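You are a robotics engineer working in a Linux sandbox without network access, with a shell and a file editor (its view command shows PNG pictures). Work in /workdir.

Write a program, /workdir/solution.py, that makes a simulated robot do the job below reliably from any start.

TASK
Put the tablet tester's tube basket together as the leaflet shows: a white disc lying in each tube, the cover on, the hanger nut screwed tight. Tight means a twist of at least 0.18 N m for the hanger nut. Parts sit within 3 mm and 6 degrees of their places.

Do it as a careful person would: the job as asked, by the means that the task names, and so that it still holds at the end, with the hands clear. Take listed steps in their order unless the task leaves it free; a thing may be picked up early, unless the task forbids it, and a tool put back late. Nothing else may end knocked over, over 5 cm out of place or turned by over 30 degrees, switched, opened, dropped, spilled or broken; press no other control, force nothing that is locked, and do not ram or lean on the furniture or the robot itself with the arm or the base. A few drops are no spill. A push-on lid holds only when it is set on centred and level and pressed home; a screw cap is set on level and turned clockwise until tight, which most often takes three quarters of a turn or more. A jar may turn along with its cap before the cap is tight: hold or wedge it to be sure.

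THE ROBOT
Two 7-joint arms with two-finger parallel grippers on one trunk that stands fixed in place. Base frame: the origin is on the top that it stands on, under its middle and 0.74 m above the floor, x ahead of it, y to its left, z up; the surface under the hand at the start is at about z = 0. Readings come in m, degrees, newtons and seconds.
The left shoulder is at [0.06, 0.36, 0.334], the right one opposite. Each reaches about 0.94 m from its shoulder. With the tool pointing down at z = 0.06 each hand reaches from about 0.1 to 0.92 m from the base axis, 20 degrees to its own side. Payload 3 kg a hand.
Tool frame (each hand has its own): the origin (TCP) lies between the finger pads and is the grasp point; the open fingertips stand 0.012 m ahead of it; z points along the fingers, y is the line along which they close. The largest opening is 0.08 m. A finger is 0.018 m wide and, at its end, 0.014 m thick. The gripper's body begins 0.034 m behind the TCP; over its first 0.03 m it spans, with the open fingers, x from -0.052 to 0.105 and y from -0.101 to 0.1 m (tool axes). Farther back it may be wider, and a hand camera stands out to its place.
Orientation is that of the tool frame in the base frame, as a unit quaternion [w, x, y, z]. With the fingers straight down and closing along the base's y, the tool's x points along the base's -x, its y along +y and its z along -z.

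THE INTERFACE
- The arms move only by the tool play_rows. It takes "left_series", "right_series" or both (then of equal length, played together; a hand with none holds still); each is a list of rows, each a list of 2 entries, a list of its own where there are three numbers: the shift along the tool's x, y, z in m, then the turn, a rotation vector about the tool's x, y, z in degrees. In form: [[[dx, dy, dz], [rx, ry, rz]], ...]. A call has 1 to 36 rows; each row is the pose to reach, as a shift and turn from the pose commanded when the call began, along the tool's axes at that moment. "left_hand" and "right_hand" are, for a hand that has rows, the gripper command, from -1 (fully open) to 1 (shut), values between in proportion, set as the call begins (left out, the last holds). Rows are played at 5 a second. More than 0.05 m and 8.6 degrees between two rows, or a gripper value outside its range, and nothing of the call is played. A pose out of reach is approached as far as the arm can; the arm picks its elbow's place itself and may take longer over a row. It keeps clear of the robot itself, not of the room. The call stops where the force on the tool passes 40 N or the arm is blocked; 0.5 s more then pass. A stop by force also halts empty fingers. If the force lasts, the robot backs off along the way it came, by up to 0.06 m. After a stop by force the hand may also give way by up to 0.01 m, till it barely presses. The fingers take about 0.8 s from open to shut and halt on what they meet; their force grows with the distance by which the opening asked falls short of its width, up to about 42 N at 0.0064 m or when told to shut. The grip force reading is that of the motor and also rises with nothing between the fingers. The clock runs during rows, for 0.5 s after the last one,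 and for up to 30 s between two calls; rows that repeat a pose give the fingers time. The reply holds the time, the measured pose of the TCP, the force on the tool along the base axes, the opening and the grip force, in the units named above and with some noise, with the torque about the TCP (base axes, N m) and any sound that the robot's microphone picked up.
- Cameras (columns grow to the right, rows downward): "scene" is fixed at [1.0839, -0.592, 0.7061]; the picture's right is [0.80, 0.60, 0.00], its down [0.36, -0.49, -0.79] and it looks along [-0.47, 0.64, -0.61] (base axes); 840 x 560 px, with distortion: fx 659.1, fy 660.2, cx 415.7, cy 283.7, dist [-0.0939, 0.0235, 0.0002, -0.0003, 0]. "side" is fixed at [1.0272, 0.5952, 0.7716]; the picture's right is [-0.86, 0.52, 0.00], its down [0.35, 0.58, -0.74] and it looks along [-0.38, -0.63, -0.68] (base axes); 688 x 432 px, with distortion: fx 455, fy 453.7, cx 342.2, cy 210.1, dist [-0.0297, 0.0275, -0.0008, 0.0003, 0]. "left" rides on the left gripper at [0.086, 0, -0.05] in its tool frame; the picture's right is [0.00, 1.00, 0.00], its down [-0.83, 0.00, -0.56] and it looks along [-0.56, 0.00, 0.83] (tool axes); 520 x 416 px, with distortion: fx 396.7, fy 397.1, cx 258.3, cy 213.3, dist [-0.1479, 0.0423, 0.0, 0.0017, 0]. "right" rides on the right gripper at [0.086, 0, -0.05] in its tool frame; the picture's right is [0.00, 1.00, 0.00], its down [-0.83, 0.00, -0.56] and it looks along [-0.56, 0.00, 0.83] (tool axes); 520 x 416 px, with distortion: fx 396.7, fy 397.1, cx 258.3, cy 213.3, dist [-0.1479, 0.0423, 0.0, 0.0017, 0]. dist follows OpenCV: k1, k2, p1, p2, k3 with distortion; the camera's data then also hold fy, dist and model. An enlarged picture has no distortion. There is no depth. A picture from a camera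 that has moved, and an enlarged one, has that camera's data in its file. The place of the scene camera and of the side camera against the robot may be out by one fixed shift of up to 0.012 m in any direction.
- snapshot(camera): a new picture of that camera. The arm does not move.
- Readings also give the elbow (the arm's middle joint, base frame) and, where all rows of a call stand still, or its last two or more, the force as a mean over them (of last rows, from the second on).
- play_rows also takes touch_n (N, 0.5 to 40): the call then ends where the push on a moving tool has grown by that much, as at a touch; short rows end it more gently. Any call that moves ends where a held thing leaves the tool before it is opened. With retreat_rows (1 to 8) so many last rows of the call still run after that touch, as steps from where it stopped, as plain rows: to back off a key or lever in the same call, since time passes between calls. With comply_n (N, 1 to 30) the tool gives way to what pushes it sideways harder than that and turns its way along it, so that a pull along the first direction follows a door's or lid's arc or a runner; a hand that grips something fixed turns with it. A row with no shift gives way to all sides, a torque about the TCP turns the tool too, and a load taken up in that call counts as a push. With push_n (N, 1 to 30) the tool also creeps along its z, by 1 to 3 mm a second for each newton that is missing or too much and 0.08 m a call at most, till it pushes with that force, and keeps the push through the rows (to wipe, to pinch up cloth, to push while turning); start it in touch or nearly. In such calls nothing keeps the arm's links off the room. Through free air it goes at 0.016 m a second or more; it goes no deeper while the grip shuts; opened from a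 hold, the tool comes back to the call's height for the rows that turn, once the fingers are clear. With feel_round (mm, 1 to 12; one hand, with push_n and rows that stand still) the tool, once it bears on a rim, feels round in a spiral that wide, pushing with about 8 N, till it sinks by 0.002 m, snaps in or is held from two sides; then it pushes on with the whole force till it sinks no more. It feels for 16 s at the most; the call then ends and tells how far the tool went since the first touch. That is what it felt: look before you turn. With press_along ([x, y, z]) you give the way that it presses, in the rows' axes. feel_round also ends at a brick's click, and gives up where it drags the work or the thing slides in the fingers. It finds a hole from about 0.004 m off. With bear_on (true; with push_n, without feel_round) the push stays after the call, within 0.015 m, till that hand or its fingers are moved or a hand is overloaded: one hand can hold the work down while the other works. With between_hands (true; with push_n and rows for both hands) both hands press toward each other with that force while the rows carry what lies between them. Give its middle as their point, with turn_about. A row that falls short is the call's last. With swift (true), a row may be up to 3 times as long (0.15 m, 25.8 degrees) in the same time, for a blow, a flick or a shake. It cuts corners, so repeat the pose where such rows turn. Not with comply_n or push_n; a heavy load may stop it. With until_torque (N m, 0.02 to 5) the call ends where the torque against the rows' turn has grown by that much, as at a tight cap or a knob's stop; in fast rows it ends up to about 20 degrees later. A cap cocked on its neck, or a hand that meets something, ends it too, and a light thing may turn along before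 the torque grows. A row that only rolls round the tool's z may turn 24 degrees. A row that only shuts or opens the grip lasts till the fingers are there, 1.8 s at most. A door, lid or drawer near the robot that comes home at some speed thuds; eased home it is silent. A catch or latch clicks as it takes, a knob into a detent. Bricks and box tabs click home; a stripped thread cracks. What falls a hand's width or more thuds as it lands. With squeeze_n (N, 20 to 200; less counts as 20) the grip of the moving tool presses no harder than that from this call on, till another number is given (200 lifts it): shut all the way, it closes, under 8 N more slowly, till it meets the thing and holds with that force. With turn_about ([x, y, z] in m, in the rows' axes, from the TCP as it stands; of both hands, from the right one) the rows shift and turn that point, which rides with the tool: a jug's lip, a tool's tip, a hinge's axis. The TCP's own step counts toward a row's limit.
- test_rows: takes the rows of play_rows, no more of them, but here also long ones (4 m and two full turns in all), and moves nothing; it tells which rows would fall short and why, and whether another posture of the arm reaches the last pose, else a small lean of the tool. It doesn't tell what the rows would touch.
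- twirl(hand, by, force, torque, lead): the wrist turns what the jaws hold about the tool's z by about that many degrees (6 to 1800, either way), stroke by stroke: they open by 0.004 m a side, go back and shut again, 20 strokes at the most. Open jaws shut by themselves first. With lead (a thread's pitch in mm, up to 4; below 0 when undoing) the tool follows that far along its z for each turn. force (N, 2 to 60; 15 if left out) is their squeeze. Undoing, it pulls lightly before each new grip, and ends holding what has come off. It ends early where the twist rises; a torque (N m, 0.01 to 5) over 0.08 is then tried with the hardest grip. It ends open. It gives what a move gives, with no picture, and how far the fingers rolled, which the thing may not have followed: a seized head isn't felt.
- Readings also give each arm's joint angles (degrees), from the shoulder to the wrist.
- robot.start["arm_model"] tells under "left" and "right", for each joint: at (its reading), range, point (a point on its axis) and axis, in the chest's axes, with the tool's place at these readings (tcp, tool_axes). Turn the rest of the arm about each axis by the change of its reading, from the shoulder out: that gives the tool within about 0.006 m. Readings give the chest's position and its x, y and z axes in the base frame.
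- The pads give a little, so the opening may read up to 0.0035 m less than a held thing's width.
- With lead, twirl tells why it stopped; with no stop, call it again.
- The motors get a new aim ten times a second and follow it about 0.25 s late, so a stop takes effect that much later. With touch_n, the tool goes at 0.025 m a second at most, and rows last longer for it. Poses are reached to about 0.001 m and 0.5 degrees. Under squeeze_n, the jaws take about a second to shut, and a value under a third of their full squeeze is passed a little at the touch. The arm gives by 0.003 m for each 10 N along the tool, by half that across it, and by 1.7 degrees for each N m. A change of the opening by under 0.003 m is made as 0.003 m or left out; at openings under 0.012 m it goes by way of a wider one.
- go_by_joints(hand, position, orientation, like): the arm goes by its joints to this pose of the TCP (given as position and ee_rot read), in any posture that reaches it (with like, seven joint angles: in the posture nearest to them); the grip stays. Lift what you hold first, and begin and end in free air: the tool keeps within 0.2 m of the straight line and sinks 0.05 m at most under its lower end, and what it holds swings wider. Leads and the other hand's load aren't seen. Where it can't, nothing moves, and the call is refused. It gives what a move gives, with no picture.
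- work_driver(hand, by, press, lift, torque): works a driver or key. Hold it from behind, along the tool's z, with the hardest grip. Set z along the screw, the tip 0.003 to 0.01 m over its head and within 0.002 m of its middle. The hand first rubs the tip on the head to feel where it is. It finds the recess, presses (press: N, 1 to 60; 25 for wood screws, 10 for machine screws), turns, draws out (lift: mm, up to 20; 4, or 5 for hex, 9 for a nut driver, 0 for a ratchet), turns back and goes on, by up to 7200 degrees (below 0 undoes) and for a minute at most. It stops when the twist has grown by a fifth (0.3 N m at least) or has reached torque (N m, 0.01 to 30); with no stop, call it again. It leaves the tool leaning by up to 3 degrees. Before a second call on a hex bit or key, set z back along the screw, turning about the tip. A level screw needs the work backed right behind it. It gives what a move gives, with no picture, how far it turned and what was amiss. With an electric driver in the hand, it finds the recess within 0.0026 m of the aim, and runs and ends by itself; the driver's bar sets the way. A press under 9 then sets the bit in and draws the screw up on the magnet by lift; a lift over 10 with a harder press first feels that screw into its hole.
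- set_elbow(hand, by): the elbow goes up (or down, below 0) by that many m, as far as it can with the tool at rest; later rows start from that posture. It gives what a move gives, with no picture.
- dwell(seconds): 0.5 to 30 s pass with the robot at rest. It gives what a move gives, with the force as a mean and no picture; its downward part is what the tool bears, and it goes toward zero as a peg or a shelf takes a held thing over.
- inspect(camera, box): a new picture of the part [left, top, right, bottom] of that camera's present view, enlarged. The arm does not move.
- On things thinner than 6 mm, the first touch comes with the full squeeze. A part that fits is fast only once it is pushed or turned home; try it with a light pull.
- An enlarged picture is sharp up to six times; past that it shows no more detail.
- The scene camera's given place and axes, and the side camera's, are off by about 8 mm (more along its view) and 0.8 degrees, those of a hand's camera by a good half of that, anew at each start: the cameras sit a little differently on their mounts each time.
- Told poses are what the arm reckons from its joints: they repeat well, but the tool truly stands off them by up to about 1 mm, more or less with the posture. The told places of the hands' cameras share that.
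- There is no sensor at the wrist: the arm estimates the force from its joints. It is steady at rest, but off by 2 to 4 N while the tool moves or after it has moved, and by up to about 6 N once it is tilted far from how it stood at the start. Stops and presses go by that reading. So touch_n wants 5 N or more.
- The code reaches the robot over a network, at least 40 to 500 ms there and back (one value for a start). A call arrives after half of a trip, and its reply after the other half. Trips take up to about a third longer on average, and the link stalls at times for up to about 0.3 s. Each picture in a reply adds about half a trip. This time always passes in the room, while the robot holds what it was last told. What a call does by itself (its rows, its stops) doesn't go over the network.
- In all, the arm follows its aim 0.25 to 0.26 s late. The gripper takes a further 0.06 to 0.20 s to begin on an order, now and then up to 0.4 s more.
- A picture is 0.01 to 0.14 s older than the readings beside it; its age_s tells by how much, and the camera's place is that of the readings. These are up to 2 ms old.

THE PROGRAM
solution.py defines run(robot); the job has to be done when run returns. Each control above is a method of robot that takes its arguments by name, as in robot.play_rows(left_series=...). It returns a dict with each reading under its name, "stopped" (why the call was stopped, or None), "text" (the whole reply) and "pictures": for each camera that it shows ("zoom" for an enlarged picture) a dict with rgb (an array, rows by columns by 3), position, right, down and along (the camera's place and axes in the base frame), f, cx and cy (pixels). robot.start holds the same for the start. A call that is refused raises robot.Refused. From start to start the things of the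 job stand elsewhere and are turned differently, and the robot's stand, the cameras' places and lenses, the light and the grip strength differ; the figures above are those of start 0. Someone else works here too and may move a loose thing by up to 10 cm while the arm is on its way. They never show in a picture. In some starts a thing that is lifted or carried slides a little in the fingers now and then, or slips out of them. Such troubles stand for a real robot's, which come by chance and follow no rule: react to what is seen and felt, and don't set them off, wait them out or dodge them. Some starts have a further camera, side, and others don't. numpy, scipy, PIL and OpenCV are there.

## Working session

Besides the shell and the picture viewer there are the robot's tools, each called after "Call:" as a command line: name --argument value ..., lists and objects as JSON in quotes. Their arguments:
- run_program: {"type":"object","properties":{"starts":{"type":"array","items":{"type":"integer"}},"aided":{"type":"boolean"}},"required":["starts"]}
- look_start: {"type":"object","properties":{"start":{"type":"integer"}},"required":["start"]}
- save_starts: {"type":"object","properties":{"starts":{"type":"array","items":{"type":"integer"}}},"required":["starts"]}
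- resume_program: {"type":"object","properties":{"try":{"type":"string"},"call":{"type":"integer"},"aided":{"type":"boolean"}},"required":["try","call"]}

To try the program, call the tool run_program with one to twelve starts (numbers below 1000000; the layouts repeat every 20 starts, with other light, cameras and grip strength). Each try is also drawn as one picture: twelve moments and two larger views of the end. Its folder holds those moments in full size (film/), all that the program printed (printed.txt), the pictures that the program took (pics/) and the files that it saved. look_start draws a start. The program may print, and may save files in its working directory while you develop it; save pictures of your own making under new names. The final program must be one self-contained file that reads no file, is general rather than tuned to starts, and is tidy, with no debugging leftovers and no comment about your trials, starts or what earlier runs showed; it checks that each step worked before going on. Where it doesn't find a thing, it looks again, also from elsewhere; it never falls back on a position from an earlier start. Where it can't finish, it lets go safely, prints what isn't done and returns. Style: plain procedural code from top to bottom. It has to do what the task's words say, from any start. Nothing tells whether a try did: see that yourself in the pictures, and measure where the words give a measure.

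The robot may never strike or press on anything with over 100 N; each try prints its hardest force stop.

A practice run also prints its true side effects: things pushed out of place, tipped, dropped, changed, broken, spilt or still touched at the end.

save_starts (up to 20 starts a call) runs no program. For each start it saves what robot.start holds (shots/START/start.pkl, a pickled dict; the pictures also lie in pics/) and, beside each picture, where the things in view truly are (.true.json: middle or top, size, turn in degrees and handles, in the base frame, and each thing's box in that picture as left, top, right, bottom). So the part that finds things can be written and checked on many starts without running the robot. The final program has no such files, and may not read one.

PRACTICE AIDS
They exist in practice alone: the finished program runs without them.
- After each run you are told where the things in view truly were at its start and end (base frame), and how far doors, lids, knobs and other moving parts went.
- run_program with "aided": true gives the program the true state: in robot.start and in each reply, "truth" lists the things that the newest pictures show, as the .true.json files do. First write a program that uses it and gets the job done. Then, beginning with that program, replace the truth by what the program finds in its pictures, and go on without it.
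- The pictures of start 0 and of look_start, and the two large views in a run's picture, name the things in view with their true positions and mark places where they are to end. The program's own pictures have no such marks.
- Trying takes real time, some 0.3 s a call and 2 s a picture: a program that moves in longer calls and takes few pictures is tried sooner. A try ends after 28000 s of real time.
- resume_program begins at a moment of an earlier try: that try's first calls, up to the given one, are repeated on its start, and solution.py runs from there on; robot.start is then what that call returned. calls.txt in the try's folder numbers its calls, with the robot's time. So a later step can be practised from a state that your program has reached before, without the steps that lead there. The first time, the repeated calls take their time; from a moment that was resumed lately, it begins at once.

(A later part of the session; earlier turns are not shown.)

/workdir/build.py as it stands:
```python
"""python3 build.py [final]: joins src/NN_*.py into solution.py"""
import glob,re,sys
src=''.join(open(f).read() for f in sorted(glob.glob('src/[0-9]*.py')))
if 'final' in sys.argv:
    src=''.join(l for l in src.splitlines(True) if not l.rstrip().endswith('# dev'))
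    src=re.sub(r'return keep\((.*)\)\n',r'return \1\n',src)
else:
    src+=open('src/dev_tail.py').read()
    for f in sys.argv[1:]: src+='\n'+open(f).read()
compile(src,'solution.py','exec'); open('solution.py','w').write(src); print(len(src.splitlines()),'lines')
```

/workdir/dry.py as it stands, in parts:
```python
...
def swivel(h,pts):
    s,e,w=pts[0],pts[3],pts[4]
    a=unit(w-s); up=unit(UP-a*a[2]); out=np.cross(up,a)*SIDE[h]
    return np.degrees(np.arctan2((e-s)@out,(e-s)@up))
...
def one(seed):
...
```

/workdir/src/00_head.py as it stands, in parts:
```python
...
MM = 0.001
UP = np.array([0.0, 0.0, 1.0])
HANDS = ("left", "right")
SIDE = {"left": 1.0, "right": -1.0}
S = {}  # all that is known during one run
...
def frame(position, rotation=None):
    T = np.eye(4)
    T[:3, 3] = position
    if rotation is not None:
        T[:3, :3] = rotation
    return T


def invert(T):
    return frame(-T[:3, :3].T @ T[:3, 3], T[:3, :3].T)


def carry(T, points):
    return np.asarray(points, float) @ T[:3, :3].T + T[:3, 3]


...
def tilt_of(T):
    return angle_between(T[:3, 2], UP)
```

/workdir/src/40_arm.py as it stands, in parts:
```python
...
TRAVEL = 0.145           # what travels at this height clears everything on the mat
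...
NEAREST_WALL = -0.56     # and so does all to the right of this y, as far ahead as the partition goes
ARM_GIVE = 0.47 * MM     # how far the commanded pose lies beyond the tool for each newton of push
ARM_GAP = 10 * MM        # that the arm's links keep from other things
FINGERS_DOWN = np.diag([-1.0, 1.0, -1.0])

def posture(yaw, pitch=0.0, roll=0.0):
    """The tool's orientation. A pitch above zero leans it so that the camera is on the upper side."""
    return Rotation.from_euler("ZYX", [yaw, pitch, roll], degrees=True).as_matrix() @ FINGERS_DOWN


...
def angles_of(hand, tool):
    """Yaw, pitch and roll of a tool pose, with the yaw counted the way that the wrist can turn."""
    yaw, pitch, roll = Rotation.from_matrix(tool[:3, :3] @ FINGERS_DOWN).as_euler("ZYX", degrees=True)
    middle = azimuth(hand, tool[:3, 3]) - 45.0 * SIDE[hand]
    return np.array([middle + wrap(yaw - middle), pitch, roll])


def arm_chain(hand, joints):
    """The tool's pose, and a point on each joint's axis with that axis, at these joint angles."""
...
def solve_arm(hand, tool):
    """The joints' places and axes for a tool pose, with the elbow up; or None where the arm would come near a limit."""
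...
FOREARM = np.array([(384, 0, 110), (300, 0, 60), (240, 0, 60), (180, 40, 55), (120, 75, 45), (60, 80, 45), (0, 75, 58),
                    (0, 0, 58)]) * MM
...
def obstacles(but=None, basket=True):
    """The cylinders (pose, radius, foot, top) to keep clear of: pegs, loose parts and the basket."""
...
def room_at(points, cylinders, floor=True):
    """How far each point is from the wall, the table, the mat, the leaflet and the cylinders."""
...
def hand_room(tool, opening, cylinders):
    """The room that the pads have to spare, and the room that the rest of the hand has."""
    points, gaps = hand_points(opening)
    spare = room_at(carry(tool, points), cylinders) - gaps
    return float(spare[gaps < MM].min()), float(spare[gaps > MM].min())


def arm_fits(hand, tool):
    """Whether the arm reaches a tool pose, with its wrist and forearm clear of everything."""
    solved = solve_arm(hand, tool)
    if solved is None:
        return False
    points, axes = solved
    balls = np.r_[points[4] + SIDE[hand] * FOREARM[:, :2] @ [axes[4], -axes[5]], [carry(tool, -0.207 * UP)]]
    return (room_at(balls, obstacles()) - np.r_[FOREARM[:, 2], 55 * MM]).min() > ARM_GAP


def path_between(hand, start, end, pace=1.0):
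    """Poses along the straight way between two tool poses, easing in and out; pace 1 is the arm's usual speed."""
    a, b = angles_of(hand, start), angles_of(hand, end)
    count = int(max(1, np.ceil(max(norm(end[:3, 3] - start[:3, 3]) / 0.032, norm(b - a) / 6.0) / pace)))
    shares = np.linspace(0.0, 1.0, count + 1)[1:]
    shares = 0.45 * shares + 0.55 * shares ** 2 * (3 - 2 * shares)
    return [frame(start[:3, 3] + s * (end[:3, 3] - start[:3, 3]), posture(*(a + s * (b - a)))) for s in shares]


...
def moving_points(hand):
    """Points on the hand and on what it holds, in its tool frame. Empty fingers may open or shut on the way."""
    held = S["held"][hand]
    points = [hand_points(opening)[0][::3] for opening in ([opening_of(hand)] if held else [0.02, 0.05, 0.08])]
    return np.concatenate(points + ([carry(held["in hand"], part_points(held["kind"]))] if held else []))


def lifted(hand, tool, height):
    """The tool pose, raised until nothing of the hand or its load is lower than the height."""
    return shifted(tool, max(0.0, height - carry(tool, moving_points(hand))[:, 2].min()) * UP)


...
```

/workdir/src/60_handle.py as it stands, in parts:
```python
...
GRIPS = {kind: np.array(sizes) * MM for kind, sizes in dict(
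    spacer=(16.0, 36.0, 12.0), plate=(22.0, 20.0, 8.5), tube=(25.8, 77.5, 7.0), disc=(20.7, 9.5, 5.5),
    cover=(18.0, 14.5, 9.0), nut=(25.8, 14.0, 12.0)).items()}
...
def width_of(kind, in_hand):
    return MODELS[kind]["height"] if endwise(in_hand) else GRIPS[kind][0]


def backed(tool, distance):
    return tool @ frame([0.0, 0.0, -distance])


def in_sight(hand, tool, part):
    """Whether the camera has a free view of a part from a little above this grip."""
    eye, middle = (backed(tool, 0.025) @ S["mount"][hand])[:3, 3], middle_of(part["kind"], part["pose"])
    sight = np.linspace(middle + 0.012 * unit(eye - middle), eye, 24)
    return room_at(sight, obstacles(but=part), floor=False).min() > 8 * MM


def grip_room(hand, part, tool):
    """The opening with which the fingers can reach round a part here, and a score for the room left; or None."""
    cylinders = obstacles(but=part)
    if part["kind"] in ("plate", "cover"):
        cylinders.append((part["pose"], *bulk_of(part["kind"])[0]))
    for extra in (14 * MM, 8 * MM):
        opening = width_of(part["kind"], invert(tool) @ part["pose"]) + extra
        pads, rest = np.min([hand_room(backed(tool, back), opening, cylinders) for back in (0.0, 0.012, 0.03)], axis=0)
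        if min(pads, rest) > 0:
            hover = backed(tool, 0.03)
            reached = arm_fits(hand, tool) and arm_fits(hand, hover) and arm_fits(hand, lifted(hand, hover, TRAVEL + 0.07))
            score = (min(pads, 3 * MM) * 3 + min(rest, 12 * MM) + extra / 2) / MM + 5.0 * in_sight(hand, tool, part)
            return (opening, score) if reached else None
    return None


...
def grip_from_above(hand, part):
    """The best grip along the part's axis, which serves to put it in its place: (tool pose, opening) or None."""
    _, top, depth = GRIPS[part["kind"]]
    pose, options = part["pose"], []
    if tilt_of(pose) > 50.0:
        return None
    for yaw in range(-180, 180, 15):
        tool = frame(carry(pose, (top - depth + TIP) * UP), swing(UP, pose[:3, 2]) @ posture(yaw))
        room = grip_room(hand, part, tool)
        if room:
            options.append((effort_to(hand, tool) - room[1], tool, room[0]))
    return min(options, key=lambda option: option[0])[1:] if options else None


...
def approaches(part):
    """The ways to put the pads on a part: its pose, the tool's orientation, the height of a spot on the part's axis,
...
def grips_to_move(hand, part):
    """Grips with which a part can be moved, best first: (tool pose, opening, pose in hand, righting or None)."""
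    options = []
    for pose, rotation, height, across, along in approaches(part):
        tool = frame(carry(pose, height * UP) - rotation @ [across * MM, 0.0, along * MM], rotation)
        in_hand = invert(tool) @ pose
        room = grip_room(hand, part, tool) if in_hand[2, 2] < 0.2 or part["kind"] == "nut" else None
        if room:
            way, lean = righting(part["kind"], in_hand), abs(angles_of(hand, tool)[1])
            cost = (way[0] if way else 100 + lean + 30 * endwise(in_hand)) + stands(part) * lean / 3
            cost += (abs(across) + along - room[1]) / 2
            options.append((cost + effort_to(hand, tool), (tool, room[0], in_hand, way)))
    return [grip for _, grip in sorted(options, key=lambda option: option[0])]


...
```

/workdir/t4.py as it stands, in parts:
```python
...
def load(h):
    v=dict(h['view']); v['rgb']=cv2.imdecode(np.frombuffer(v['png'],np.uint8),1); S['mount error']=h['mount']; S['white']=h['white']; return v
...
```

```bash
cd /workdir && cat src/90_run.py dry.py; nproc
```

```text
# ---------------------------------------------------------------- the job

MAX_MISHAPS = 6  # at one step
# Pictures that show something quite unforeseen may also end in an error of the arithmetic.
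FAILURES = (Trouble, ArithmeticError, LookupError, ValueError, StopIteration, cv2.error)
SURVEY_SHIFTS = ((0.0, 0.0), (0.03, 0.07), (-0.02, -0.05), (0.02, 0.12))


def begin(robot):
    """Take in what the robot tells at the start."""
    start = robot.start
    S.clear()
    S.update(robot=robot, tool={}, arm={}, mount={}, white={}, pegs=[], parts=[], fitted=[], mistaken=[], surveys=0,
             wall=NEAREST_WALL, calibrated=set(), twist=None, held=dict.fromkeys(HANDS), sag=dict.fromkeys(HANDS, 0.0))
    S["mount error"], S["whole view"], S["nut tried"] = {hand: np.eye(4) for hand in HANDS}, {}, False
    note(start)
    chest = frame(start["chest position"], np.transpose(start["chest axes"]))
    for hand in HANDS:
        model = start["arm_model"][hand]
        tool = chest @ frame(model["tcp"], Rotation.from_matrix(np.transpose(model["tool_axes"])).as_matrix())
        S["arm"][hand] = dict(at=np.array(model["at"]), point=carry(chest, model["point"]), tool=tool,
                              axis=unit(model["axis"]) @ chest[:3, :3].T)
        picture = start["pictures"][hand]
        S["mount"][hand] = invert(frame(S["tool"][hand][:3, 3], tool[:3, :3])) @ frame(picture["position"], axes_of(picture))
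        S["whole view"][hand] = make_view(hand, picture)
    S["aim"] = dict(S["tool"])


def still_loose(kind):
    """How many parts of a kind have yet to be found on the table."""
    in_hands = sum(held is not None and held["kind"] == kind for held in S["held"].values())
    return sum(step[0] == kind and step not in S["fitted"] for step in STEPS) - in_hands


def see_basket_anew(pose):
    """Make sure from close by that the basket is near this pose. Its holes look alike after a turn by 60 degrees,
    and only the rods tell the two apart."""
    hand = next(hand for hand in hands_for(dict(pose=pose)) if not S["held"][hand])
    views, model = views_round(hand, carry(pose, 0.06 * UP), basket_points(), 2, distance=0.27), basket_model()
    start = pose
    for reach, steps in ((4 * MM, SCATTER), (2 * MM, AXIS)):
        poses = [spun(pose, spin) for spin in range(-30, 30, 5)] + [shifted(pose, step) for step in steps]
        pose = best_fit(model, poses, views, reach, stiffness(6 * MM, MM, 0.1, 4.0), 0.6 * MM)[0]
    spin = bearing((invert(start) @ pose)[:3, 0])
    near, far = (spun(pose, wrap(spin, 60.0) - spin + more) for more in (0.0, -60.0 * np.sign(wrap(spin, 60.0))))
    supports = [agreement(model, one, views) for one in (near, far)]
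    S["basket"] = far if supports[1] > supports[0] + 0.045 else near
    log("basket again", supports, S["basket"][:3, 3] * 1e3, bearing(S["basket"][:3, 0]))  # dev
    return max(supports) > 0.48


def locate_basket(views):
    """Find the basket in the survey's pictures. The first time, the cameras are calibrated on it."""
    known = bearing(S.get("basket", np.eye(4))[:3, 0])
    for pose in find_basket(views):
        if len(S["calibrated"]) == 2:
            S["basket"] = frame(pose[:3, 3], turn(UP, known))
            found = see_basket_anew(S["basket"])
        else:
            S["basket"], hands = pose, sorted(HANDS, key=lambda hand: S["tool"][hand][1, 3] * SIDE[hand])
            found = all(hand in S["calibrated"] or calibrate(hand) for hand in hands)
        if found:
            return
    raise Trouble("the basket's base is not to be found")


def survey():
    """Find the furniture, the basket and the loose parts. While some are missing or doubtful, look from other places too."""
    views = []
    for _ in range(2):
        shift = SURVEY_SHIFTS[S["surveys"] % len(SURVEY_SHIFTS)]
        S["surveys"] += 1
        fresh = survey_views(shift)
        for hand in HANDS:
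            S["white"].setdefault(hand, table_colour([view for view in fresh if view["hand"] == hand]))
        for view in fresh:
            colour_layers(view)
        if not views:
            if len(S["calibrated"]) < 2:
                find_furniture(fresh)
            locate_basket(fresh)
        views += fresh
        find_furniture(views)
        counts = {kind: still_loose(kind) for kind in SEAT_HEIGHTS}
        S["parts"], S["pegs"] = find_loose(views, counts)
        log("pegs", len(S["pegs"]))  # dev
        for part in S["parts"]:  # dev
            log("found", part["kind"], part["support"], part["pose"][:3, 3] * 1e3, tilt_of(part["pose"]), against(part["kind"], part["pose"]))  # dev
        if sum(part["support"] > 0.45 for part in S["parts"]) == sum(counts.values()):
            break


def choose(kind):
    """The part of a kind to take next: one that stands and can be got at, if there is one."""
    parts = sorted([part for part in S["parts"] if part["kind"] == kind],
                   key=lambda part: (not stands(part), -part["support"]))
    if not parts:
        raise Trouble(f"no {kind} is to be found")
    handy = [part for part in parts if any(grip_from_above(hand, part) for hand in hands_for(part))]
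    return handy[0] if handy else next((part for part in parts if within_grasp(part)), parts[0])


def get_clear():
    """After a mishap: note what the hands still hold, and raise them."""
    for hand in HANDS:
        note(S["robot"].dwell(seconds=0.5))
        if S["held"][hand] and not grips(hand):
            S["held"][hand] = None
        if not S["held"][hand] and opening_of(hand) < 0.012:
            set_fingers(hand, 0.012)
        raised = lifted(hand, S["aim"][hand], TRAVEL)
        play(hand, path_between(hand, S["aim"][hand], raised, 0.4) + [raised])


def holder():
    return next((hand for hand in HANDS if S["held"][hand]), None)


def take_stock(kind):
    """After a mishap a part that isn't on the table may be in the basket: in a place, or stuck on the way to one."""
    hand = next(hand for hand in hands_for(dict(pose=S["basket"])) if not S["held"][hand])
    for step in sorted(STEPS, key=lambda step: step in S["fitted"]):
        missing = sum(part["kind"] == kind and part["support"] > 0.5 for part in S["parts"]) < still_loose(kind)
        if missing and step[0] == kind and (step not in S["fitted"] or kind == "disc") and not holder():
            check_place(hand, *step)


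def fit_part(kind, number, mishaps):
    """Get a part of this kind, unless a hand still holds one well, and put it in its place."""
    doubtful = mishaps > 1
    for _ in range(3):
        hand = holder()
        if hand and (doubtful or S["held"][hand]["kind"] != kind or askew(S["held"][hand])):
            put_down(hand)
        if kind == "plate" and not holder() and mishaps < 3:
            clear_round_basket()
        hand = holder() or fetch(choose(kind))
        doubtful = not enter(hand, kind, number)
        if doubtful:
            continue
        if kind == "nut":
            start_thread(hand)
        let_go(hand, 7 * MM)
        if not check_place(hand, kind, number):
            raise Trouble(f"the {kind} is not in the basket")
        if (kind, number) in S["fitted"]:
            return
    raise Trouble(f"the {kind} does not go home")


def next_step():
    return next((step for step in STEPS if step not in S["fitted"]), None)


def work():
    """Take the steps in their order. After a mishap, look at everything afresh and try the step again."""
    mishaps, in_all = 0, 0
    while S["twist"] is None and mishaps < MAX_MISHAPS and in_all < 4 * MAX_MISHAPS:
        try:
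            checkpoint()  # dev
            if mishaps:
                get_clear()
                S["fitted"] = [step for step in S["fitted"] if step[0] != "nut"]
            if mishaps or not S["surveys"]:
                survey()
            if mishaps:
                take_stock(next_step()[0])
            if next_step():
                fit_part(*next_step(), mishaps)
            else:
                S["twist"] = screw_tight()
            mishaps = 0
        except (*FAILURES, S["robot"].Refused) as trouble:
            log("ERROR", traceback.format_exc()) if not isinstance(trouble, Trouble) else None  # dev
            print(f"At the {(next_step() or STEPS[-1])[0]}: {trouble}.")
            log("TROUBLE", trouble)  # dev
            mishaps, in_all = mishaps + 1, in_all + 1


def finish():
    """Put down what is still held, take both hands clear of the work and tell how far the job got."""
    for hand in HANDS:
        for tidy in (get_clear, lambda: S["held"][hand] and put_down(hand), lambda: park(hand)):
            try:
                tidy()
            except (*FAILURES, S["robot"].Refused) as trouble:
                print(f"While clearing away: {trouble}.")
    if S["twist"] is None:
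        undone = [kind for kind, number in STEPS if (kind, number) not in S["fitted"]]
        print("Not done: " + ", ".join(undone + ["tightening the nut"]) + ".")
    elif S["twist"] < TIGHT:
        print(f"Not done: the basket is together, but the twist on its nut reached only {S['twist']:.2f} N m.")
    else:
        print(f"The basket is together and its nut is tight, at {S['twist']:.2f} N m.")


def job():
    work()
    finish()


def run(robot):
    begin(robot)
    job()
"""planner dry run without the simulator: python3 dry.py seeds... (seed<20: real layout; else random)"""
from dv import *
import time,io,contextlib,copy
F=pickle.load(open('furn.pkl','rb')); F2=pickle.load(open('furn2.pkl','rb'))
class Refused(Exception): pass
class Robot:
    Refused=Refused
    def __init__(s,n): s.start=pickle.load(open(f'shots/{n}/start.pkl','rb'))
EV=[]; NOTE=note
Q={}; WORST={}
def follow1(hand,q,tool):
    for it in range(2):
        reached,points,axes=arm_chain(hand,q)
        miss=np.r_[tool[:3,3]-reached[:3,3],0.3*cv2.Rodrigues(tool[:3,:3]@reached[:3,:3].T)[0].ravel()]
        J=np.c_[np.cross(axes,reached[:3,3]-points),0.3*axes].T
        q=q+np.degrees(J.T@np.linalg.solve(J@J.T+1e-5*np.eye(6),miss))
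    return q
def swivel(h,pts):
    s,e,w=pts[0],pts[3],pts[4]
    a=unit(w-s); up=unit(UP-a*a[2]); out=np.cross(up,a)*SIDE[h]
    return np.degrees(np.arctan2((e-s)@out,(e-s)@up))
BALLS=np.array([(360,0,60),(300,0,60),(240,0,60),(180,40,55),(120,75,45),(60,80,45),(0,75,58),(0,0,58)])*MM
def track(hand,q):
    Q[hand]=q; tool,p,a=arm_chain(hand,q)
    S['now'][hand+'_joint angles']=q; S['now'][hand+'_elbow']=p[3]
    c=np.r_[p[4]+SIDE[hand]*(BALLS[:,:1]*a[4]-BALLS[:,1:2]*a[5]),[p[3]+.05*a[3],p[3]-.05*a[3]],carry(tool,[[0,.08,-.07],[0,-.08,-.07],[.096,0,-.067],[0,0,-.2]])]; r=np.r_[BALLS[:,2],.06,.06,.03,.03,.015,.05]
    wall=S['mat'][0][1,3]-S['mat'][1][1]-0.255
    vals=dict(leaf=(room_at(c[:10],obstacles())-r[:10]).min()*1e3,wall=(outside(c[:,0]-.38,c[:,1]-wall)-r).min()*1e3,swivel=-abs(swivel(hand,p)),q3=-abs(q[2]),
      limit=np.minimum(q-[-164,-99,-164,6,-164,-33,-209],[164,99,164,174,164,179,119]-q).min())
    for k,v in vals.items(): WORST[k]=min(WORST.get(k,1e9),v)
def mset_elbow(hand,by):
    WORST['sets']=WORST.get('sets',0)+1
    q=Q[hand]
    for _ in range(200):
        reached,points,axes=arm_chain(hand,q); s0=swivel(hand,points)
        if abs(s0)<8: break
        n=np.linalg.svd(np.c_[np.cross(axes,reached[:3,3]-points),0.3*axes].T)[2][-1]*2
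        q=min((follow1(hand,q+k*n,S['tool'][hand]) for k in (1,-1)),key=lambda q:abs(swivel(hand,arm_chain(hand,q)[1])))
        track(hand,q)
    return dict(S['now'],stopped=None)
Robot.set_elbow=staticmethod(mset_elbow)
def mplay(hand,poses,**o):
    for p in poses: track(hand,follow1(hand,Q[hand],p))
    S['aim'][hand]=S['tool'][hand]=poses[-1]
    c=o.get(hand+'_hand')
    if c is not None: S['now'][hand+'_grip_width']=0.04*(1-c)
    for p in poses[::3]:
        if solve_arm(hand,p) is None and p[2,3]<0.25: EV.append('noIK')
    return None
def mclose(hand,kind,pose,squeeze=None):
    ih=invert(S['tool'][hand])@pose; w=width_of(kind,ih); S['now'][hand+'_grip_width']=w-0.001
    S['held'][hand]={'kind':kind,'in hand':ih,'as gripped':ih,'down':UP,'pitch':angles_of(hand,S['tool'][hand])[1]}
def mlog(*a):
    if a[0]=='stand aside': EV.append(a[2][:2]+('' if a[5] else '~'))
    if a[0]=='TROUBLE': EV.append('!'+str(a[1]))
def mscrew():
    hand = max(hands_for(dict(pose=S["basket"])), key=lambda hand: len(stroke_range(hand))); yaws=stroke_range(hand)
    if len(yaws)<10: EV.append('range%d'%len(yaws))
    travel(hand, over_nut(S["basket"] @ seat_of("nut", 0), yaws[0], 0.043))
    for y in (yaws[0],yaws[-1],yaws[0]): move(hand, over_nut(S['basket'] @ seat_of('nut', 0), y, 0.0))
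    return 1.0
G.update(snapshot=lambda h:None,play=mplay,close_on=mclose,log=mlog,keep=lambda v:v,checkpoint=lambda:None,against=lambda *a:'',screw_tight=mscrew,stroke=lambda *a,**k:False,
    look_at=lambda hand,*a,**k:dict(hand=hand,tool=S['tool'][hand]),fit=lambda m,p,*a,**k:(p,1.0),survey=lambda:None,get_clear=lambda:None,take_stock=lambda k:None,see_held=lambda *a:None,see_basket=lambda *a:None,see_seat=lambda k,n,*a:S['basket']@seat_of(k,n),
    part_in_basket=lambda h,k,n:S['basket']@seat_of(k,n))
def random_layout(rng,f):
    mat,half=f['mat']; S['pegs']=f['pegs']; S['parts']=[]
    def ok(kind,pose,gap):
        pts=carry(pose,part_points(kind)); pts[:,2]=0.012
        cyl=[(frame(np.r_[c[0][:2,3],0]) if tilt_of(c[0])<20 else shifted(c[0],[0,0,0.012-c[0][2,3]]),c[1],c[2]-0.02*(tilt_of(c[0])<20),c[3]+0.02*(tilt_of(c[0])<20)) for c in obstacles()]
        mid=middle_of(kind,pose)*[1,1,0]+[0,0,0.012]
        return room_at(np.r_[pts,[mid]],cyl,floor=False).min()>gap and room_at(np.array([mid]),cyl,floor=False).min()>MODELS[kind]['radius']+gap
    while True:
        S.pop('basket',None); b=carry(mat,[rng.uniform(-.09,.09),rng.uniform(-.06,.04),0])
        if ok('base',frame(b),0.03): break
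    S['basket']=frame(b,turn(UP,rng.uniform(0,360)))
    for kind in ['plate','cover','nut','spacer']+['tube']*6+['disc']*6:
        for tries in range(2000):
            lo,hi={'plate':(0,.25),'cover':(0,.36),'nut':(-.15,.1),'spacer':(-.12,.12),'tube':(-.4,.05),'disc':(-.02,.38)}[kind]
            place=carry(mat,[rng.uniform(-.15,.15),rng.uniform(lo,hi),0])
            if kind in('nut','spacer') and from_basket(place)>0.145: continue
            lying=rng.random()<{'nut':.8,'tube':.1,'disc':.06}.get(kind,0)
            if beyond_mat(place)>-MODELS[kind]['radius']*0.6 and beyond_mat(place)<MODELS[kind]['radius']*1.1:
                ps=resting_poses(kind,place)
                if (kind=='disc' and .0065>beyond_mat(place)>.0045) or (kind in('plate','cover') and .008>beyond_mat(place)>0): pose=ps[-1]
                else: continue
            else: pose=resting(kind,place,heading(rng.uniform(0,360)) if lying else UP)
            pose=pose@frame([0,0,0],turn(UP,rng.uniform(0,360)))
            if lying and kind in('tube','nut') and len({ground(p) for p in carry(pose,part_points(kind))})>1: continue
            if ok(kind,pose,0.018): S['parts'].append(dict(kind=kind,pose=pose,support=.9)); break
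def sketch(seed):
    im=np.full((400,600,3),235,np.uint8); c=S['basket'][:3,3]
    P=lambda p:np.round(np.stack([300-(p[...,1]-c[1])*1e3*.75,200-(p[...,0]-0.56)*1e3*.75],-1)).astype(np.int32)
    mat,h=S['mat']; cv2.fillConvexPoly(im,P(carry(mat,[[a*h[0],b*h[1],0] for a,b in((1,1),(1,-1),(-1,-1),(-1,1))])),(150,200,150))
    cv2.polylines(im,[P(carry(S['leaflet'],[[0,.21,0],[0,-.21,0],[-.12,-.21,0],[-.12,.21,0]]))],True,(0,0,0),2)
    cv2.circle(im,tuple(P(c)),35,(200,50,0),-1)
    for r in carry(S['basket'],RODS): cv2.circle(im,tuple(P(r)),3,(255,255,255),-1)
    for p in S['pegs']: cv2.circle(im,tuple(P(p)),7,(0,0,0),-1)
    for p in S['parts']:
        cv2.fillConvexPoly(im,cv2.convexHull(P(carry(p['pose'],part_points(p['kind'])))),dict(nut=(0,170,220),tube=(255,200,100),disc=(255,255,255),plate=(255,0,0)).get(p['kind'],(120,120,120)))
        if tilt_of(p['pose'])>4: cv2.putText(im,'%d'%tilt_of(p['pose']),tuple(P(p['pose'][:3,3])),0,.4,(0,0,255),1)
    cv2.putText(im,'%d @%d'%(seed,len(S['fitted'])),(5,20),0,.7,(0,0,255),2); return im
def one(seed):
    G['note']=NOTE; del EV[:]; rng=np.random.default_rng(seed); n=seed%20 if seed in F or seed in F2 else list(F)[seed%len(F)]; f=copy.deepcopy(F2.get(seed) or F[n])
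    begin(Robot(n)); S['now']=dict(S['now']); S.update(surveys=1,mat=f['mat'],leaflet=f['leaflet'],table=f['table'],basket=f['basket'],parts=f['parts'],pegs=f['pegs'])
    S['wall']=find_wall()
    if seed in F2: S['fitted']=f['fitted']
    elif seed>=20: random_layout(rng,f)
    else:
        for p in S['parts']:
            p['support']=.9
            if tilt_of(p['pose'])<4: p['pose']=level(p['pose'],MAT_TOP*(p['pose'][2,3]>0.0045))
            if p['pose'][2,2]<-0.2: p['pose']=other_end_up(p['kind'],p['pose'])
    WORST.clear(); G['note']=lambda r:r
    for h in HANDS: Q[h]=np.array(S['now'][h+'_joint angles'])
    t0=time.time(); G['MAX_MISHAPS']=1
    with contextlib.redirect_stdout(io.StringIO()):
        try:
            for sh in SURVEY_SHIFTS: survey_views(sh)
        except Trouble as e: EV.append('!!survey '+str(e))
        work()
    if len(S['fitted'])<16: cv2.imwrite('v/dry%d.png'%seed,sketch(seed)); pickle.dump({k:v for k,v in S.items() if k not in('robot','whole view')},open('v/dry%d.pkl'%seed,'wb'))
    left=[(p['kind'],(middle_of(p['kind'],p['pose'])*1e3).round().astype(int).tolist(),round(tilt_of(p['pose'])),'d',round(1e3*from_basket(middle_of(p['kind'],p['pose'])))) for p in S['parts'] if len(S['fitted'])<16 and p['kind']==STEPS[len(S['fitted'])][0]]
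    return '%d %s %s %.0fs %s %s'%(seed,' '.join('%s=%d'%kv for kv in sorted(WORST.items())),'ok' if len(S['fitted'])==16 else 'FAIL@%d'%len(S['fitted']),time.time()-t0,' '.join(dict.fromkeys(EV)) if len(EV)>9 else ' '.join(EV),left or '')
if __name__=='__main__':
    from multiprocessing import Pool
    seeds=[s for a in sys.argv[1:] for s in (sorted(F2) if a=='real' else range(*map(int,a.split('-'))) if '-' in a else [int(a)])]
    with Pool(2) as P:
        for r in P.imap(one,seeds,1): print(r[:220],flush=True)
2
```

```bash
cd /workdir && grep -n "def find_wall" -A8 src/35_detect.py; grep -n "WALL\|LEAFLET" src/*.py | head -20; cat dv.py | head -20; cat t28.py
```

```text
328:def find_wall():
329-    """The y of the partition, which runs along the table's right end."""
330-    pose, half = S["mat"]
331-    return min(NEAREST_WALL, pose[1, 3] - half[1] - WALL_GAP)
332-
333-
334-def find_furniture(views):
335-    S["mat"] = find_mat(views)
336-    S["wall"] = find_wall()
src/10_models.py:6:LEAFLET = (0.42, 0.297, 25.0)                            # its width, its height and how far it leans back
src/10_models.py:7:WALL_END, WALL_GAP = 0.40, 0.235                         # a partition: the x at which it ends, its distance from the mat
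src/35_detect.py:119:    length, best = int(LEAFLET[0] / (4 * MM)), (-1.0, None)
src/35_detect.py:331:    return min(NEAREST_WALL, pose[1, 3] - half[1] - WALL_GAP)
src/35_detect.py:343:    leaflet = (behind[..., 0] < 5 * MM) & (np.abs(behind[..., 1]) < LEAFLET[0] / 2 + 0.01 - 0.4 * behind[..., 0])
src/40_arm.py:8:NEAREST_WALL = -0.56     # and so does all to the right of this y, as far ahead as the partition goes
src/40_arm.py:120:    room = outside(points[:, 0] - WALL_END, points[:, 1] - S["wall"])
src/40_arm.py:123:    width, height, lean = LEAFLET
src/90_run.py:16:             wall=NEAREST_WALL, calibrated=set(), twist=None, held=dict.fromkeys(HANDS), sag=dict.fromkeys(HANDS, 0.0))
"""dev helpers: D=rundata('006_start25') -> views with rgb, state loaded into S"""
from vis import *
import sys
globals().update(lib())
G['log']=lambda *a: None
def rundata(name):
    d=pickle.load(open(f'runs/{name}/data.pkl','rb'))
    for i,v in enumerate(d['views']): v['rgb']=cv2.imdecode(np.frombuffer(v['png'],np.uint8),1); v['number']=i
    S.clear(); S.update(d['state']); return d['views'],d['truth']
def model_of(f): return MODELS[f['model']] if isinstance(f['model'],str) else f['model']
def shown(v,scale=1,last=True):
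    im=cv2.resize(v['rgb'][...,::-1].copy(),None,fx=scale,fy=scale,interpolation=cv2.INTER_CUBIC); best={}
    for f in v['fits']:
        k=f['model'] if isinstance(f['model'],str) else 'basket'
        if k not in best or last or f['support']>best[k]['support']: best[k]=f
    for (k,f),c in zip(best.items(),((0,0,255),(0,255,0),(255,0,255),(0,255,255))):
        p,t=edges_in_view(model_of(f),f['pose'],v,0.002,f['screens'])
        for u in project(v,carry(f['pose'],p))[0]: cv2.circle(im,tuple(int(round(a)) for a in (u+0.5)*scale-0.5),1,c,-1)
    cv2.putText(im,'v%d '%v['number']+' '.join('%s %.2f'%(k,f['support']) for k,f in best.items()),(3,14),0,0.5,(0,255,255),1)
    return im
from dv import *
import glob,re
np.set_printoptions(precision=0,suppress=True,linewidth=200)
def spheres(h,q,side):
    tool,p,a=arm_chain(h,q)
    f=a[4]*np.sign(a[4]@(p[4]-p[3]))
    out=[(p[3]+s*a[3],0.06) for s in (-0.05,0.05)]
    out+=[(p[4]-s*f+side*o*a[5],r) for s,o,r in ((0.36,0,.06),(0.30,0,.06),(0.24,0,.06),(0.18,.04,.055),(.12,.075,.045),(.06,.08,.045),(0,.075,.058),(0,0,.058))]
    out+=[(carry(tool,-z*UP),0.05) for z in (0.16,0.207,0.24)]
    return np.array([o[0] for o in out]),np.array([o[1] for o in out])
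res=[]
for p in sorted(glob.glob('runs/0[234]*/data.pkl')):
    if p[5:8] not in ('025','033','035','036','038','040'): continue
    d=pickle.load(open(p,'rb')); S.clear(); S.update(d['state'])
    if 'leaflet' not in S: continue
    ev=[int(re.search(r' c(\d+)',l).group(1)) for l in open(p[:-8]+'log.txt') if 'leant' in l]
    for v in d['views']:
        h=v['hand']; q=np.array(v['read'][h+'_joint angles'])
        r=[]
        for side in (1,-1):
            c,rad=spheres(h,q,side); x=room_at(c,[])-rad; r+=[x.min()*1e3,x.argmin()]
        e=any(abs(v['call']-c)<=1 for c in ev)
        if e or min(r[0],r[2])<8: res.append((p[5:-9],v['call'],h,e,np.array(r),angles_of(h,v['tool'])))
for r in res:
    if not(r[0]=='040_start106' and r[1]>440): print(*r)
```

```bash
cd /workdir && python3 - <<'EOF'
import re
p='src/40_arm.py'; s=open(p).read()
old=s[s.index('def arm_fits'):s.index('def path_between')]
new='''def arm_room(hand, tool):
    """The room that the wrist and the forearm have at a tool pose; far below zero where the arm doesn't reach it."""
    solved = solve_arm(hand, tool)
    if solved is None:
        return -1.0
    points, axes = solved
    balls = np.r_[points[4] + SIDE[hand] * FOREARM[:, :2] @ [axes[4], -axes[5]], [carry(tool, -0.207 * UP)]]
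    return float((room_at(balls, obstacles()) - np.r_[FOREARM[:, 2], 40 * MM]).min())


def arm_fits(hand, tool, gap=ARM_GAP):
    return arm_room(hand, tool) > gap


'''
s=s.replace(old,new)
open(p,'w').write(s)
EOF
cat > t30.py <<'EOF'
from dv import *
np.set_printoptions(precision=0,suppress=True,linewidth=200)
for seed in map(int,sys.argv[1:]):
    st=pickle.load(open(f'v/dry{seed}.pkl','rb')); S.clear(); S.update(st)
    print('==',seed,len(S['fitted']),S['leaflet'][:3,3]*1e3,S['basket'][:3,3]*1e3,S['wall'])
    for part in S['parts']:
        if part['pose'][0,3]>0.48: continue
        for hand in HANDS:
            res=[]
            _,top,depth=GRIPS[part['kind']]
            for pose,rot,h,ac,al in approaches(part):
                tool=frame(carry(pose,h*UP)-rot@[ac*MM,0,al*MM],rot)
                cyl=obstacles(but=part)
                op=width_of(part['kind'],invert(tool)@part['pose'])+8*MM
                pads,rest=np.min([hand_room(backed(tool,b),op,cyl) for b in (0,.012,.03)],axis=0)
                if min(pads,rest)>0:
                    hover=backed(tool,.03)
                    res.append((np.array([arm_room(hand,t) for t in (tool,hover,lifted(hand,hover,TRAVEL+.07))])*1e3,angles_of(hand,tool)))
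            res.sort(key=lambda r:-r[0].min())
            print(part['kind'],part['pose'][:3,3]*1e3,round(tilt_of(part['pose'])),hand,len(res),[ (str(a),str(b)) for a,b in res[:3]])
EOF
python3 t30.py 89 97 99 91
```

```text
== 89 13 [ 370. -106.    0.] [555. -20.   9.] -0.6349314238857464
disc [463.  60.   9.] 0 left 5 [('[ -2.  11. 116.]', '[-180.    0.    0.]'), ('[ -2.  11. 116.]', '[-45.   0.   0.]'), ('[ -9. -21.  36.]', '[-165.   30.    0.]')]
disc [463.  60.   9.] 0 right 5 [('[20. 19. 29.]', '[195.  30.   0.]'), ('[ -0.  13. 116.]', '[-45.   0.   0.]'), ('[ -0.  12. 116.]', '[180.   0.   0.]')]
nut [ 465. -259.   22.] 90 left 144 [('[ 48.  63. 136.]', '[10. 15.  0.]'), ('[ 48.  63. 136.]', '[-170.  -15.    0.]'), ('[ 37.  48. 139.]', '[-80.  10.  -0.]')]
nut [ 465. -259.   22.] 90 right 144 [('[150. 174. 197.]', '[10. 30. -0.]'), ('[136. 150. 158.]', '[-80.  38.  -0.]'), ('[136. 149. 158.]', '[-80.  38.  -0.]')]
== 97 13 [367.  -9.   0.] [ 504. -115.    9.] -0.6991991297927589
disc [442. -21.   7.] 42 left 10 [('[-18. -21.  49.]', '[-187.   20.    0.]'), ('[-18. -21.  49.]', '[-187.   20.    0.]'), ('[-18. -21.  48.]', '[-187.   20.    0.]')]
disc [442. -21.   7.] 42 right 10 [('[-11. -16.  53.]', '[173.  20.   0.]'), ('[-11. -16.  53.]', '[173.  20.   0.]'), ('[-11. -16.  53.]', '[173.  20.   0.]')]
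== 99 1 [380. -88.   0.] [558. -26.   9.] -0.6397401843202011
cover [472.  91.   9.] 0 left 105 [('[126. 149. 241.]', '[30. 30.  0.]'), ('[125. 147. 254.]', '[45. 42.  0.]'), ('[125. 146. 222.]', '[45. 30.  0.]')]
cover [472.  91.   9.] 0 right 105 [('[115. 130. 211.]', '[30. 30.  0.]'), ('[110. 129. 219.]', '[195. -24.  -0.]'), ('[104. 124. 222.]', '[15. 30.  0.]')]
tube [ 449. -168.    9.] 0 left 125 [('[144. 164. 224.]', '[15. 30.  0.]'), ('[140. 158. 203.]', '[ 0. 30.  0.]'), ('[134. 154. 213.]', '[30. 30.  0.]')]
tube [ 449. -168.    9.] 0 right 125 [('[145. 171. 221.]', '[-15.  30.  -0.]'), ('[145. 171. 232.]', '[ 0. 30.  0.]'), ('[144. 167. 212.]', '[-30.  30.  -0.]')]
disc [463. -39.   9.] 0 left 23 [('[  9.  21. 121.]', '[-30.   0.   0.]'), ('[  9.  21. 121.]', '[-45.   0.   0.]'), ('[  9.  21. 121.]', '[45.  0.  0.]')]
disc [463. -39.   9.] 0 right 23 [('[  8.  21. 121.]', '[-30.   0.   0.]'), ('[  8.  21. 121.]', '[-45.   0.   0.]'), ('[  8.  21. 121.]', '[45.  0.  0.]')]
disc [465. 332.   9.] 0 left 144 [('[171. 181. 229.]', '[-90. -15.  -0.]'), ('[171. 181. 229.]', '[90. 15.  0.]'), ('[171. 182. 238.]', '[75. 15. -0.]')]
disc [465. 332.   9.] 0 right 144 [('[ 56.  82. 180.]', '[-60.  42.  -0.]'), ('[ 54.  77. 177.]', '[-60.  30.  -0.]'), ('[ 54.  75. 144.]', '[-75.  42.  -0.]')]
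== 91 15 [312.  91.   0.] [594.  34.   9.] -0.5942491935183553
```

```bash
cd /workdir && python3 - <<'EOF'
p='src/60_handle.py'; s=open(p).read()
s=s.replace('''def grip_room(hand, part, tool):
''','''def grip_room(hand, part, tool, arm_gap):
''')
s=s.replace('''            reached = arm_fits(hand, tool) and arm_fits(hand, hover) and arm_fits(hand, lifted(hand, hover, TRAVEL + 0.07))
            score = (min(pads, 3 * MM) * 3 + min(rest, 12 * MM) + extra / 2) / MM + 5.0 * in_sight(hand, tool, part)
            return (opening, score) if reached else None
''','''            arm = min(arm_room(hand, pose) for pose in (tool, hover, lifted(hand, hover, TRAVEL + 0.07)))
            score = (min(pads, 3 * MM) * 3 + min(rest, 12 * MM) + min(arm, ARM_GAP) + extra / 2) / MM
            return (opening, score + 5.0 * in_sight(hand, tool, part)) if arm > arm_gap else None
''')
s=s.replace("room = grip_room(hand, part, tool)\n","room = grip_room(hand, part, tool, LEAST_ARM_GAP / 2)\n")
s=s.replace("room = grip_room(hand, part, tool) if in_hand","room = grip_room(hand, part, tool, LEAST_ARM_GAP) if in_hand")
open(p,'w').write(s)
p='src/40_arm.py'; s=open(p).read()
s=s.replace('''ARM_GAP = 10 * MM        # that the arm's links keep from other things
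''','''ARM_GAP = 10 * MM        # what the balls round the forearm keep from other things
LEAST_ARM_GAP = -20 * MM  # and where there is no other way, since they are that much wider than the arm
''')
open(p,'w').write(s)
p='src/35_detect.py'; s=open(p).read()
s=s.replace("return min(NEAREST_WALL, pose[1, 3] - half[1] - WALL_GAP)","return pose[1, 3] - half[1] - WALL_GAP")
open(p,'w').write(s)
EOF
python3 build.py; cat > t31.py <<'EOF'
import dry, traceback
from dry import *
old=G['route']
def r2(hand,end):
    w=old(hand,end)
    if w is None:
        print('NO ROUTE',hand,S['aim'][hand][:3,3]*1e3,angles_of(hand,S['aim'][hand]),end[:3,3]*1e3,angles_of(hand,end),file=sys.stderr); traceback.print_stack(limit=4)
    return w
G['route']=r2
op=G['play']
def p2(hand,poses,**o):
    for p in poses[::3]:
        if solve_arm(hand,p) is None and p[2,3]<0.25: print('noIK',hand,p[:3,3]*1e3,angles_of(hand,p),[f.name for f in traceback.extract_stack()][-5:-1],file=sys.stderr)
    return op(hand,poses,**o)
G['play']=p2
print(one(int(sys.argv[1])))
EOF
python3 t31.py 91 2>&1 | tail -30 & python3 dry.py 89 97 99 82 102; wait
```

```text
2300 lines
89 leaf=-2 limit=15 q3=-46 sets=12 swivel=-18 wall=55 ok 55s nu~ di di nu 
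noIK left [405.93291556 343.92409539  95.42355323] [-90.   0.   0.] ['fetch', 'take', 'travel', 'move']
noIK left [405.93291556 343.92409539 145.41711466] [-90.   0.   0.] ['fit_part', 'enter', 'travel', 'move']
NO ROUTE right [ 638.14825289 -230.88559725  179.02003076] [80.  0.  0.] [ 674.65977889 -180.33266673   57.11501953] [ 3.00000000e+01  4.50000000e+01 -3.18055468e-15]
  File "lib", line 1585, in stand_aside
  File "lib", line 1445, in take
  File "lib", line 1098, in travel
  File "/workdir/t31.py", line 7, in r2
    print('NO ROUTE',hand,S['aim'][hand][:3,3]*1e3,angles_of(hand,S['aim'][hand]),end[:3,3]*1e3,angles_of(hand,end),file=sys.stderr); traceback.print_stack(limit=4)
91 leaf=28 limit=8 q3=-46 sets=12 swivel=-15 wall=55 FAIL@15 55s nu~ noIK noIK nu !the right arm has no clear way [('nut', [644, -198, 22], 90, 'd', 237)]
97 leaf=-3 limit=15 q3=-45 sets=33 swivel=-22 wall=59 FAIL@15 190s di tu !no hand can get at the nut [('nut', [503, -182, 23], 111, 'd', 67)]
99 leaf=8 limit=14 q3=-37 sets=15 swivel=-23 wall=55 ok 37s nu~ di nu 
82 leaf=-33 limit=12 q3=-51 sets=7 swivel=-30 wall=-13 ok 33s nu tu di 
102 leaf=-37 limit=12 q3=-53 sets=10 swivel=-32 wall=-17 ok 34s nu tu di 
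```

```bash
cd /workdir && cat > t32.py <<'EOF'
import dry, traceback
from dry import *
np.set_printoptions(precision=0,suppress=True,linewidth=200)
ot=dry.track
def t2(hand,q):
    b=dict(WORST); WORST.pop('leaf',None); WORST.pop('wall',None); ot(hand,q)
    if WORST['leaf']<-5 or WORST['wall']<3:
        tool,p,a=arm_chain(hand,q)
        print(hand,'leaf %d wall %d'%(WORST['leaf'],WORST['wall']),tool[:3,3]*1e3,angles_of(hand,tool),'sw %d'%swivel(hand,p),'nominal %d'%(arm_room(hand,tool)*1e3),[f.name for f in traceback.extract_stack()][-7:-2],file=sys.stderr)
    for k in ('leaf','wall'): WORST[k]=min(WORST[k],b.get(k,1e9))
dry.track=t2
print(one(int(sys.argv[1]))); print(S['leaflet'][:3,3],S['wall'])
EOF
python3 t32.py 102 2>&1 | awk 'NR%2==1' | cut -c1-170 | head -40 & python3 - <<'EOF'
import pickle
F2=pickle.load(open('furn2.pkl','rb'))
for n in (97,91): print(n,len(F2[n]['fitted']),[(p['kind'],(p['pose'][:3,3]*1e3).round().tolist()) for p in F2[n]['parts'] if p['kind']=='nut'],F2[n]['basket'][:3,3])
EOF
wait
```

```text
97 1 [('nut', [499.0, -177.0, 26.0])] [ 0.50377108 -0.11468434  0.00915107]
91 1 [('nut', [525.0, -102.0, 22.0])] [0.5939828  0.03369227 0.0092835 ]
right leaf -16 wall 3 [ 494. -343.  288.] [24.  0. -0.] sw 17 nominal 71 ['views_round', 'travel', 'park', 'travel', 'move']
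right leaf -32 wall -12 [ 477. -395.  304.] [12.  0. -0.] sw 21 nominal 68 ['views_round', 'travel', 'park', 'travel', 'move']
right leaf -37 wall -17 [ 465. -435.  316.] [ 3.  0. -0.] sw 23 nominal 62 ['views_round', 'travel', 'park', 'travel', 'move']
right leaf -37 wall -17 [ 460. -449.  320.] [-0. -0. -0.] sw 24 nominal 51 ['views_round', 'travel', 'park', 'travel', 'move']
right leaf -29 wall -9 [ 460. -449.  320.] [-0. -0. -0.] sw 22 nominal 51 ['views_round', 'travel', 'park', 'travel', 'raise_elbow']
right leaf -21 wall -1 [ 460. -449.  320.] [-0. -0.  0.] sw 21 nominal 51 ['views_round', 'travel', 'park', 'travel', 'raise_elbow']
right leaf -13 wall 6 [ 460. -449.  320.] [-0. -0.  0.] sw 19 nominal 51 ['views_round', 'travel', 'park', 'travel', 'raise_elbow']
right leaf -6 wall 13 [ 460. -449.  320.] [-0. -0.  0.] sw 17 nominal 51 ['views_round', 'travel', 'park', 'travel', 'raise_elbow']
[0. 0. 0.] -0.5394999949932098
```

```bash
cd /workdir && python3 - <<'EOF'
import pickle
F2=pickle.load(open('furn2.pkl','rb'))
for n in (97,): print(n,F2[n]['fitted'],[(p['kind'],round(p['support'],2),(p['pose'][:3,3]*1e3).round().tolist()) for p in F2[n]['parts']])
EOF
grep -h "nut" runs/038_start97/log.txt | cut -c1-170 | head -12; sed -n 1,60p furn.py | head -40
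```

```text
97 [('spacer', 0)] [('plate', 0.75, [648.0, 43.0, 10.0]), ('cover', 0.93, [518.0, 57.0, 10.0]), ('nut', 0.64, [499.0, -177.0, 26.0]), ('tube', 0.92, [581.0, -405.0, 9.0]), ('tube', 0.89, [471.0, -291.0, 8.0]), ('tube', 0.87, [662.0, -265.0, 9.0]), ('tube', 0.77, [546.0, -268.0, 9.0]), ('tube', 0.52, [805.0, -108.0, 13.0]), ('tube', 0.48, [677.0, -440.0, 9.0]), ('disc', 0.87, [496.0, 166.0, 9.0]), ('disc', 0.79, [708.0, 199.0, 9.0]), ('disc', 0.77, [577.0, 263.0, 9.0]), ('disc', 0.76, [659.0, 211.0, 9.0]), ('disc', 0.69, [442.0, -21.0, 7.0]), ('disc', 0.69, [587.0, 199.0, 9.0])]
  94.4 c49 v21 found nut 0.73 [499.05 -177.00 22.13] 89.52 
 192.9 c94 v39 found nut 0.64 [498.86 -176.78 25.65] 110.97 
 274.8 c127 v49 measure right nut 0.86 [500.28 -176.03 21.36] tilt 88.36 moved [1.12 -0.05 -1.59] 
 274.8 c127 v49 stand aside right nut 4 way None in hand [11.00 0.00 5.20] down [657.18 -100.61 27.09] [20.00 0.00 0.00]
 283.0 c129 v50 take right nut 0.61 shift [-0.36 -0.14 0.00] angles [-56.07 0.00 0.00] open 39.80
 294.8 c134 v51 held nut 0.99 change [-0.27 -0.01 -0.26 0.00 -0.05 -0.00]
 306.8 c141 v53 measure right nut 0.87 [648.14 -105.78 22.17] tilt 90.93 moved [0.40 -1.06 0.02] 
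 306.8 c141 v53 stand aside right nut 102 way [8.37 46.93 0.00] in hand [-6.44 0.00 9.74] down [654.31 -96.94 24.87] [80.00 46.93 0.00]
 315.4 c143 v54 take right nut 0.96 shift [-0.71 -0.53 0.01] angles [200.66 -24.00 0.00] open 39.80
 331.8 c150 v55 held nut 0.99 change [-0.07 -0.02 0.03 -0.00 -0.01 -0.01]
1017.9 c546 v185 measure right nut 0.93 [654.71 -97.90 9.13] tilt 0.00 moved [1.77 3.80 0.13] 
1022.3 c548 v186 take right nut 0.93 shift [-0.02 0.13 0.01] angles [45.00 -0.00 -0.00] open 39.80
from bench import *
def go(n):
    V,T=old(n) if isinstance(n,int) else new(n)
    for v in V: colour_layers(v)
    find_furniture(V); tb=[t for t in T if t['name']=='basket base'][0]
    S['basket']=frame([tb['centre'][0],tb['centre'][1],MAT_TOP],turn(UP,tb['yaw']))
    parts,pegs=find_loose(V,dict(plate=1,cover=1,nut=1,tube=6,spacer=1,disc=6))
    return dict(mat=S['mat'],leaflet=S['leaflet'],table=S['table'],basket=S['basket'],parts=parts,pegs=pegs)
from multiprocessing import Pool
names=STARTS+['014_start45']
with Pool(2) as P: R=P.map(go,names,1)
pickle.dump(dict(zip(STARTS+[5],R)),open('furn.pkl','wb'))
for n,r in zip(names,R): print(n,r['mat'][0][:2,3].round(3),round(bearing(r['mat'][0][:3,0])),r['mat'][1].round(3),r['leaflet'][:2,3].round(3),round(bearing(r['leaflet'][:3,0])))
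```

```bash
cd /workdir && cat > t33.py <<'EOF'
from dv import *
np.set_printoptions(precision=0,suppress=True,linewidth=200)
st=pickle.load(open(f'v/dry91.pkl','rb')); S.clear(); S.update(st); hand='right'
end=frame(np.array([674.66,-180.33,57.1])*MM,posture(30,45))
up,over=lifted(hand,S['aim'][hand],TRAVEL),lifted(hand,end,TRAVEL)
for p in path_between(hand,up,over): print(p[:3,3]*1e3,angles_of(hand,p),arm_room(hand,p)*1e3,room_at(carry(p,moving_points(hand)),obstacles()).min()*1e3)
for z in np.arange(0.03,0.3,0.03):
    p=frame([end[0,3],end[1,3],z],end[:3,:3]); print(z,arm_room(hand,p))
EOF
python3 t33.py
```

```text
[ 640. -228.  178.] [78.  2. -0.] 179.67499874478065 132.7410896594113
[ 642. -225.  177.] [74.  5.  0.] 184.5003279760391 130.33466077605402
[ 645. -221.  175.] [70.  9.  0.] 190.8530375427065 127.66003073667682
[ 649. -216.  173.] [65. 13.  0.] 198.52685817250259 124.9968444207196
[ 653. -211.  171.] [60. 18.  0.] 207.027617163769 122.56135566649698
[ 656. -206.  169.] [55. 22. -0.] 215.60347495153175 120.25520152789271
[ 660. -200.  167.] [50. 27. -0.] 221.99645714648847 118.1274101841785
[ 664. -195.  165.] [45. 32. -0.] 216.4188108066822 116.50956796070008
[ 667. -190.  164.] [40. 36. -0.] 213.5358222684204 115.48031704565632
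[ 670. -186.  162.] [36. 40.  0.] 212.90317712366652 114.95468937819692
[ 673. -183.  161.] [32. 43. -0.] 193.40083224081616 114.79196448877234
[ 675. -180.  160.] [30. 45. -0.] -1000.0 113.82877255981853
0.03 -1.0
0.06 -1.0
0.09 -1.0
0.12 -1.0
0.15 -1.0
0.18 -1.0
0.21 -1.0
0.24 -1.0
0.27 -1.0
0.30000000000000004 -1.0
```

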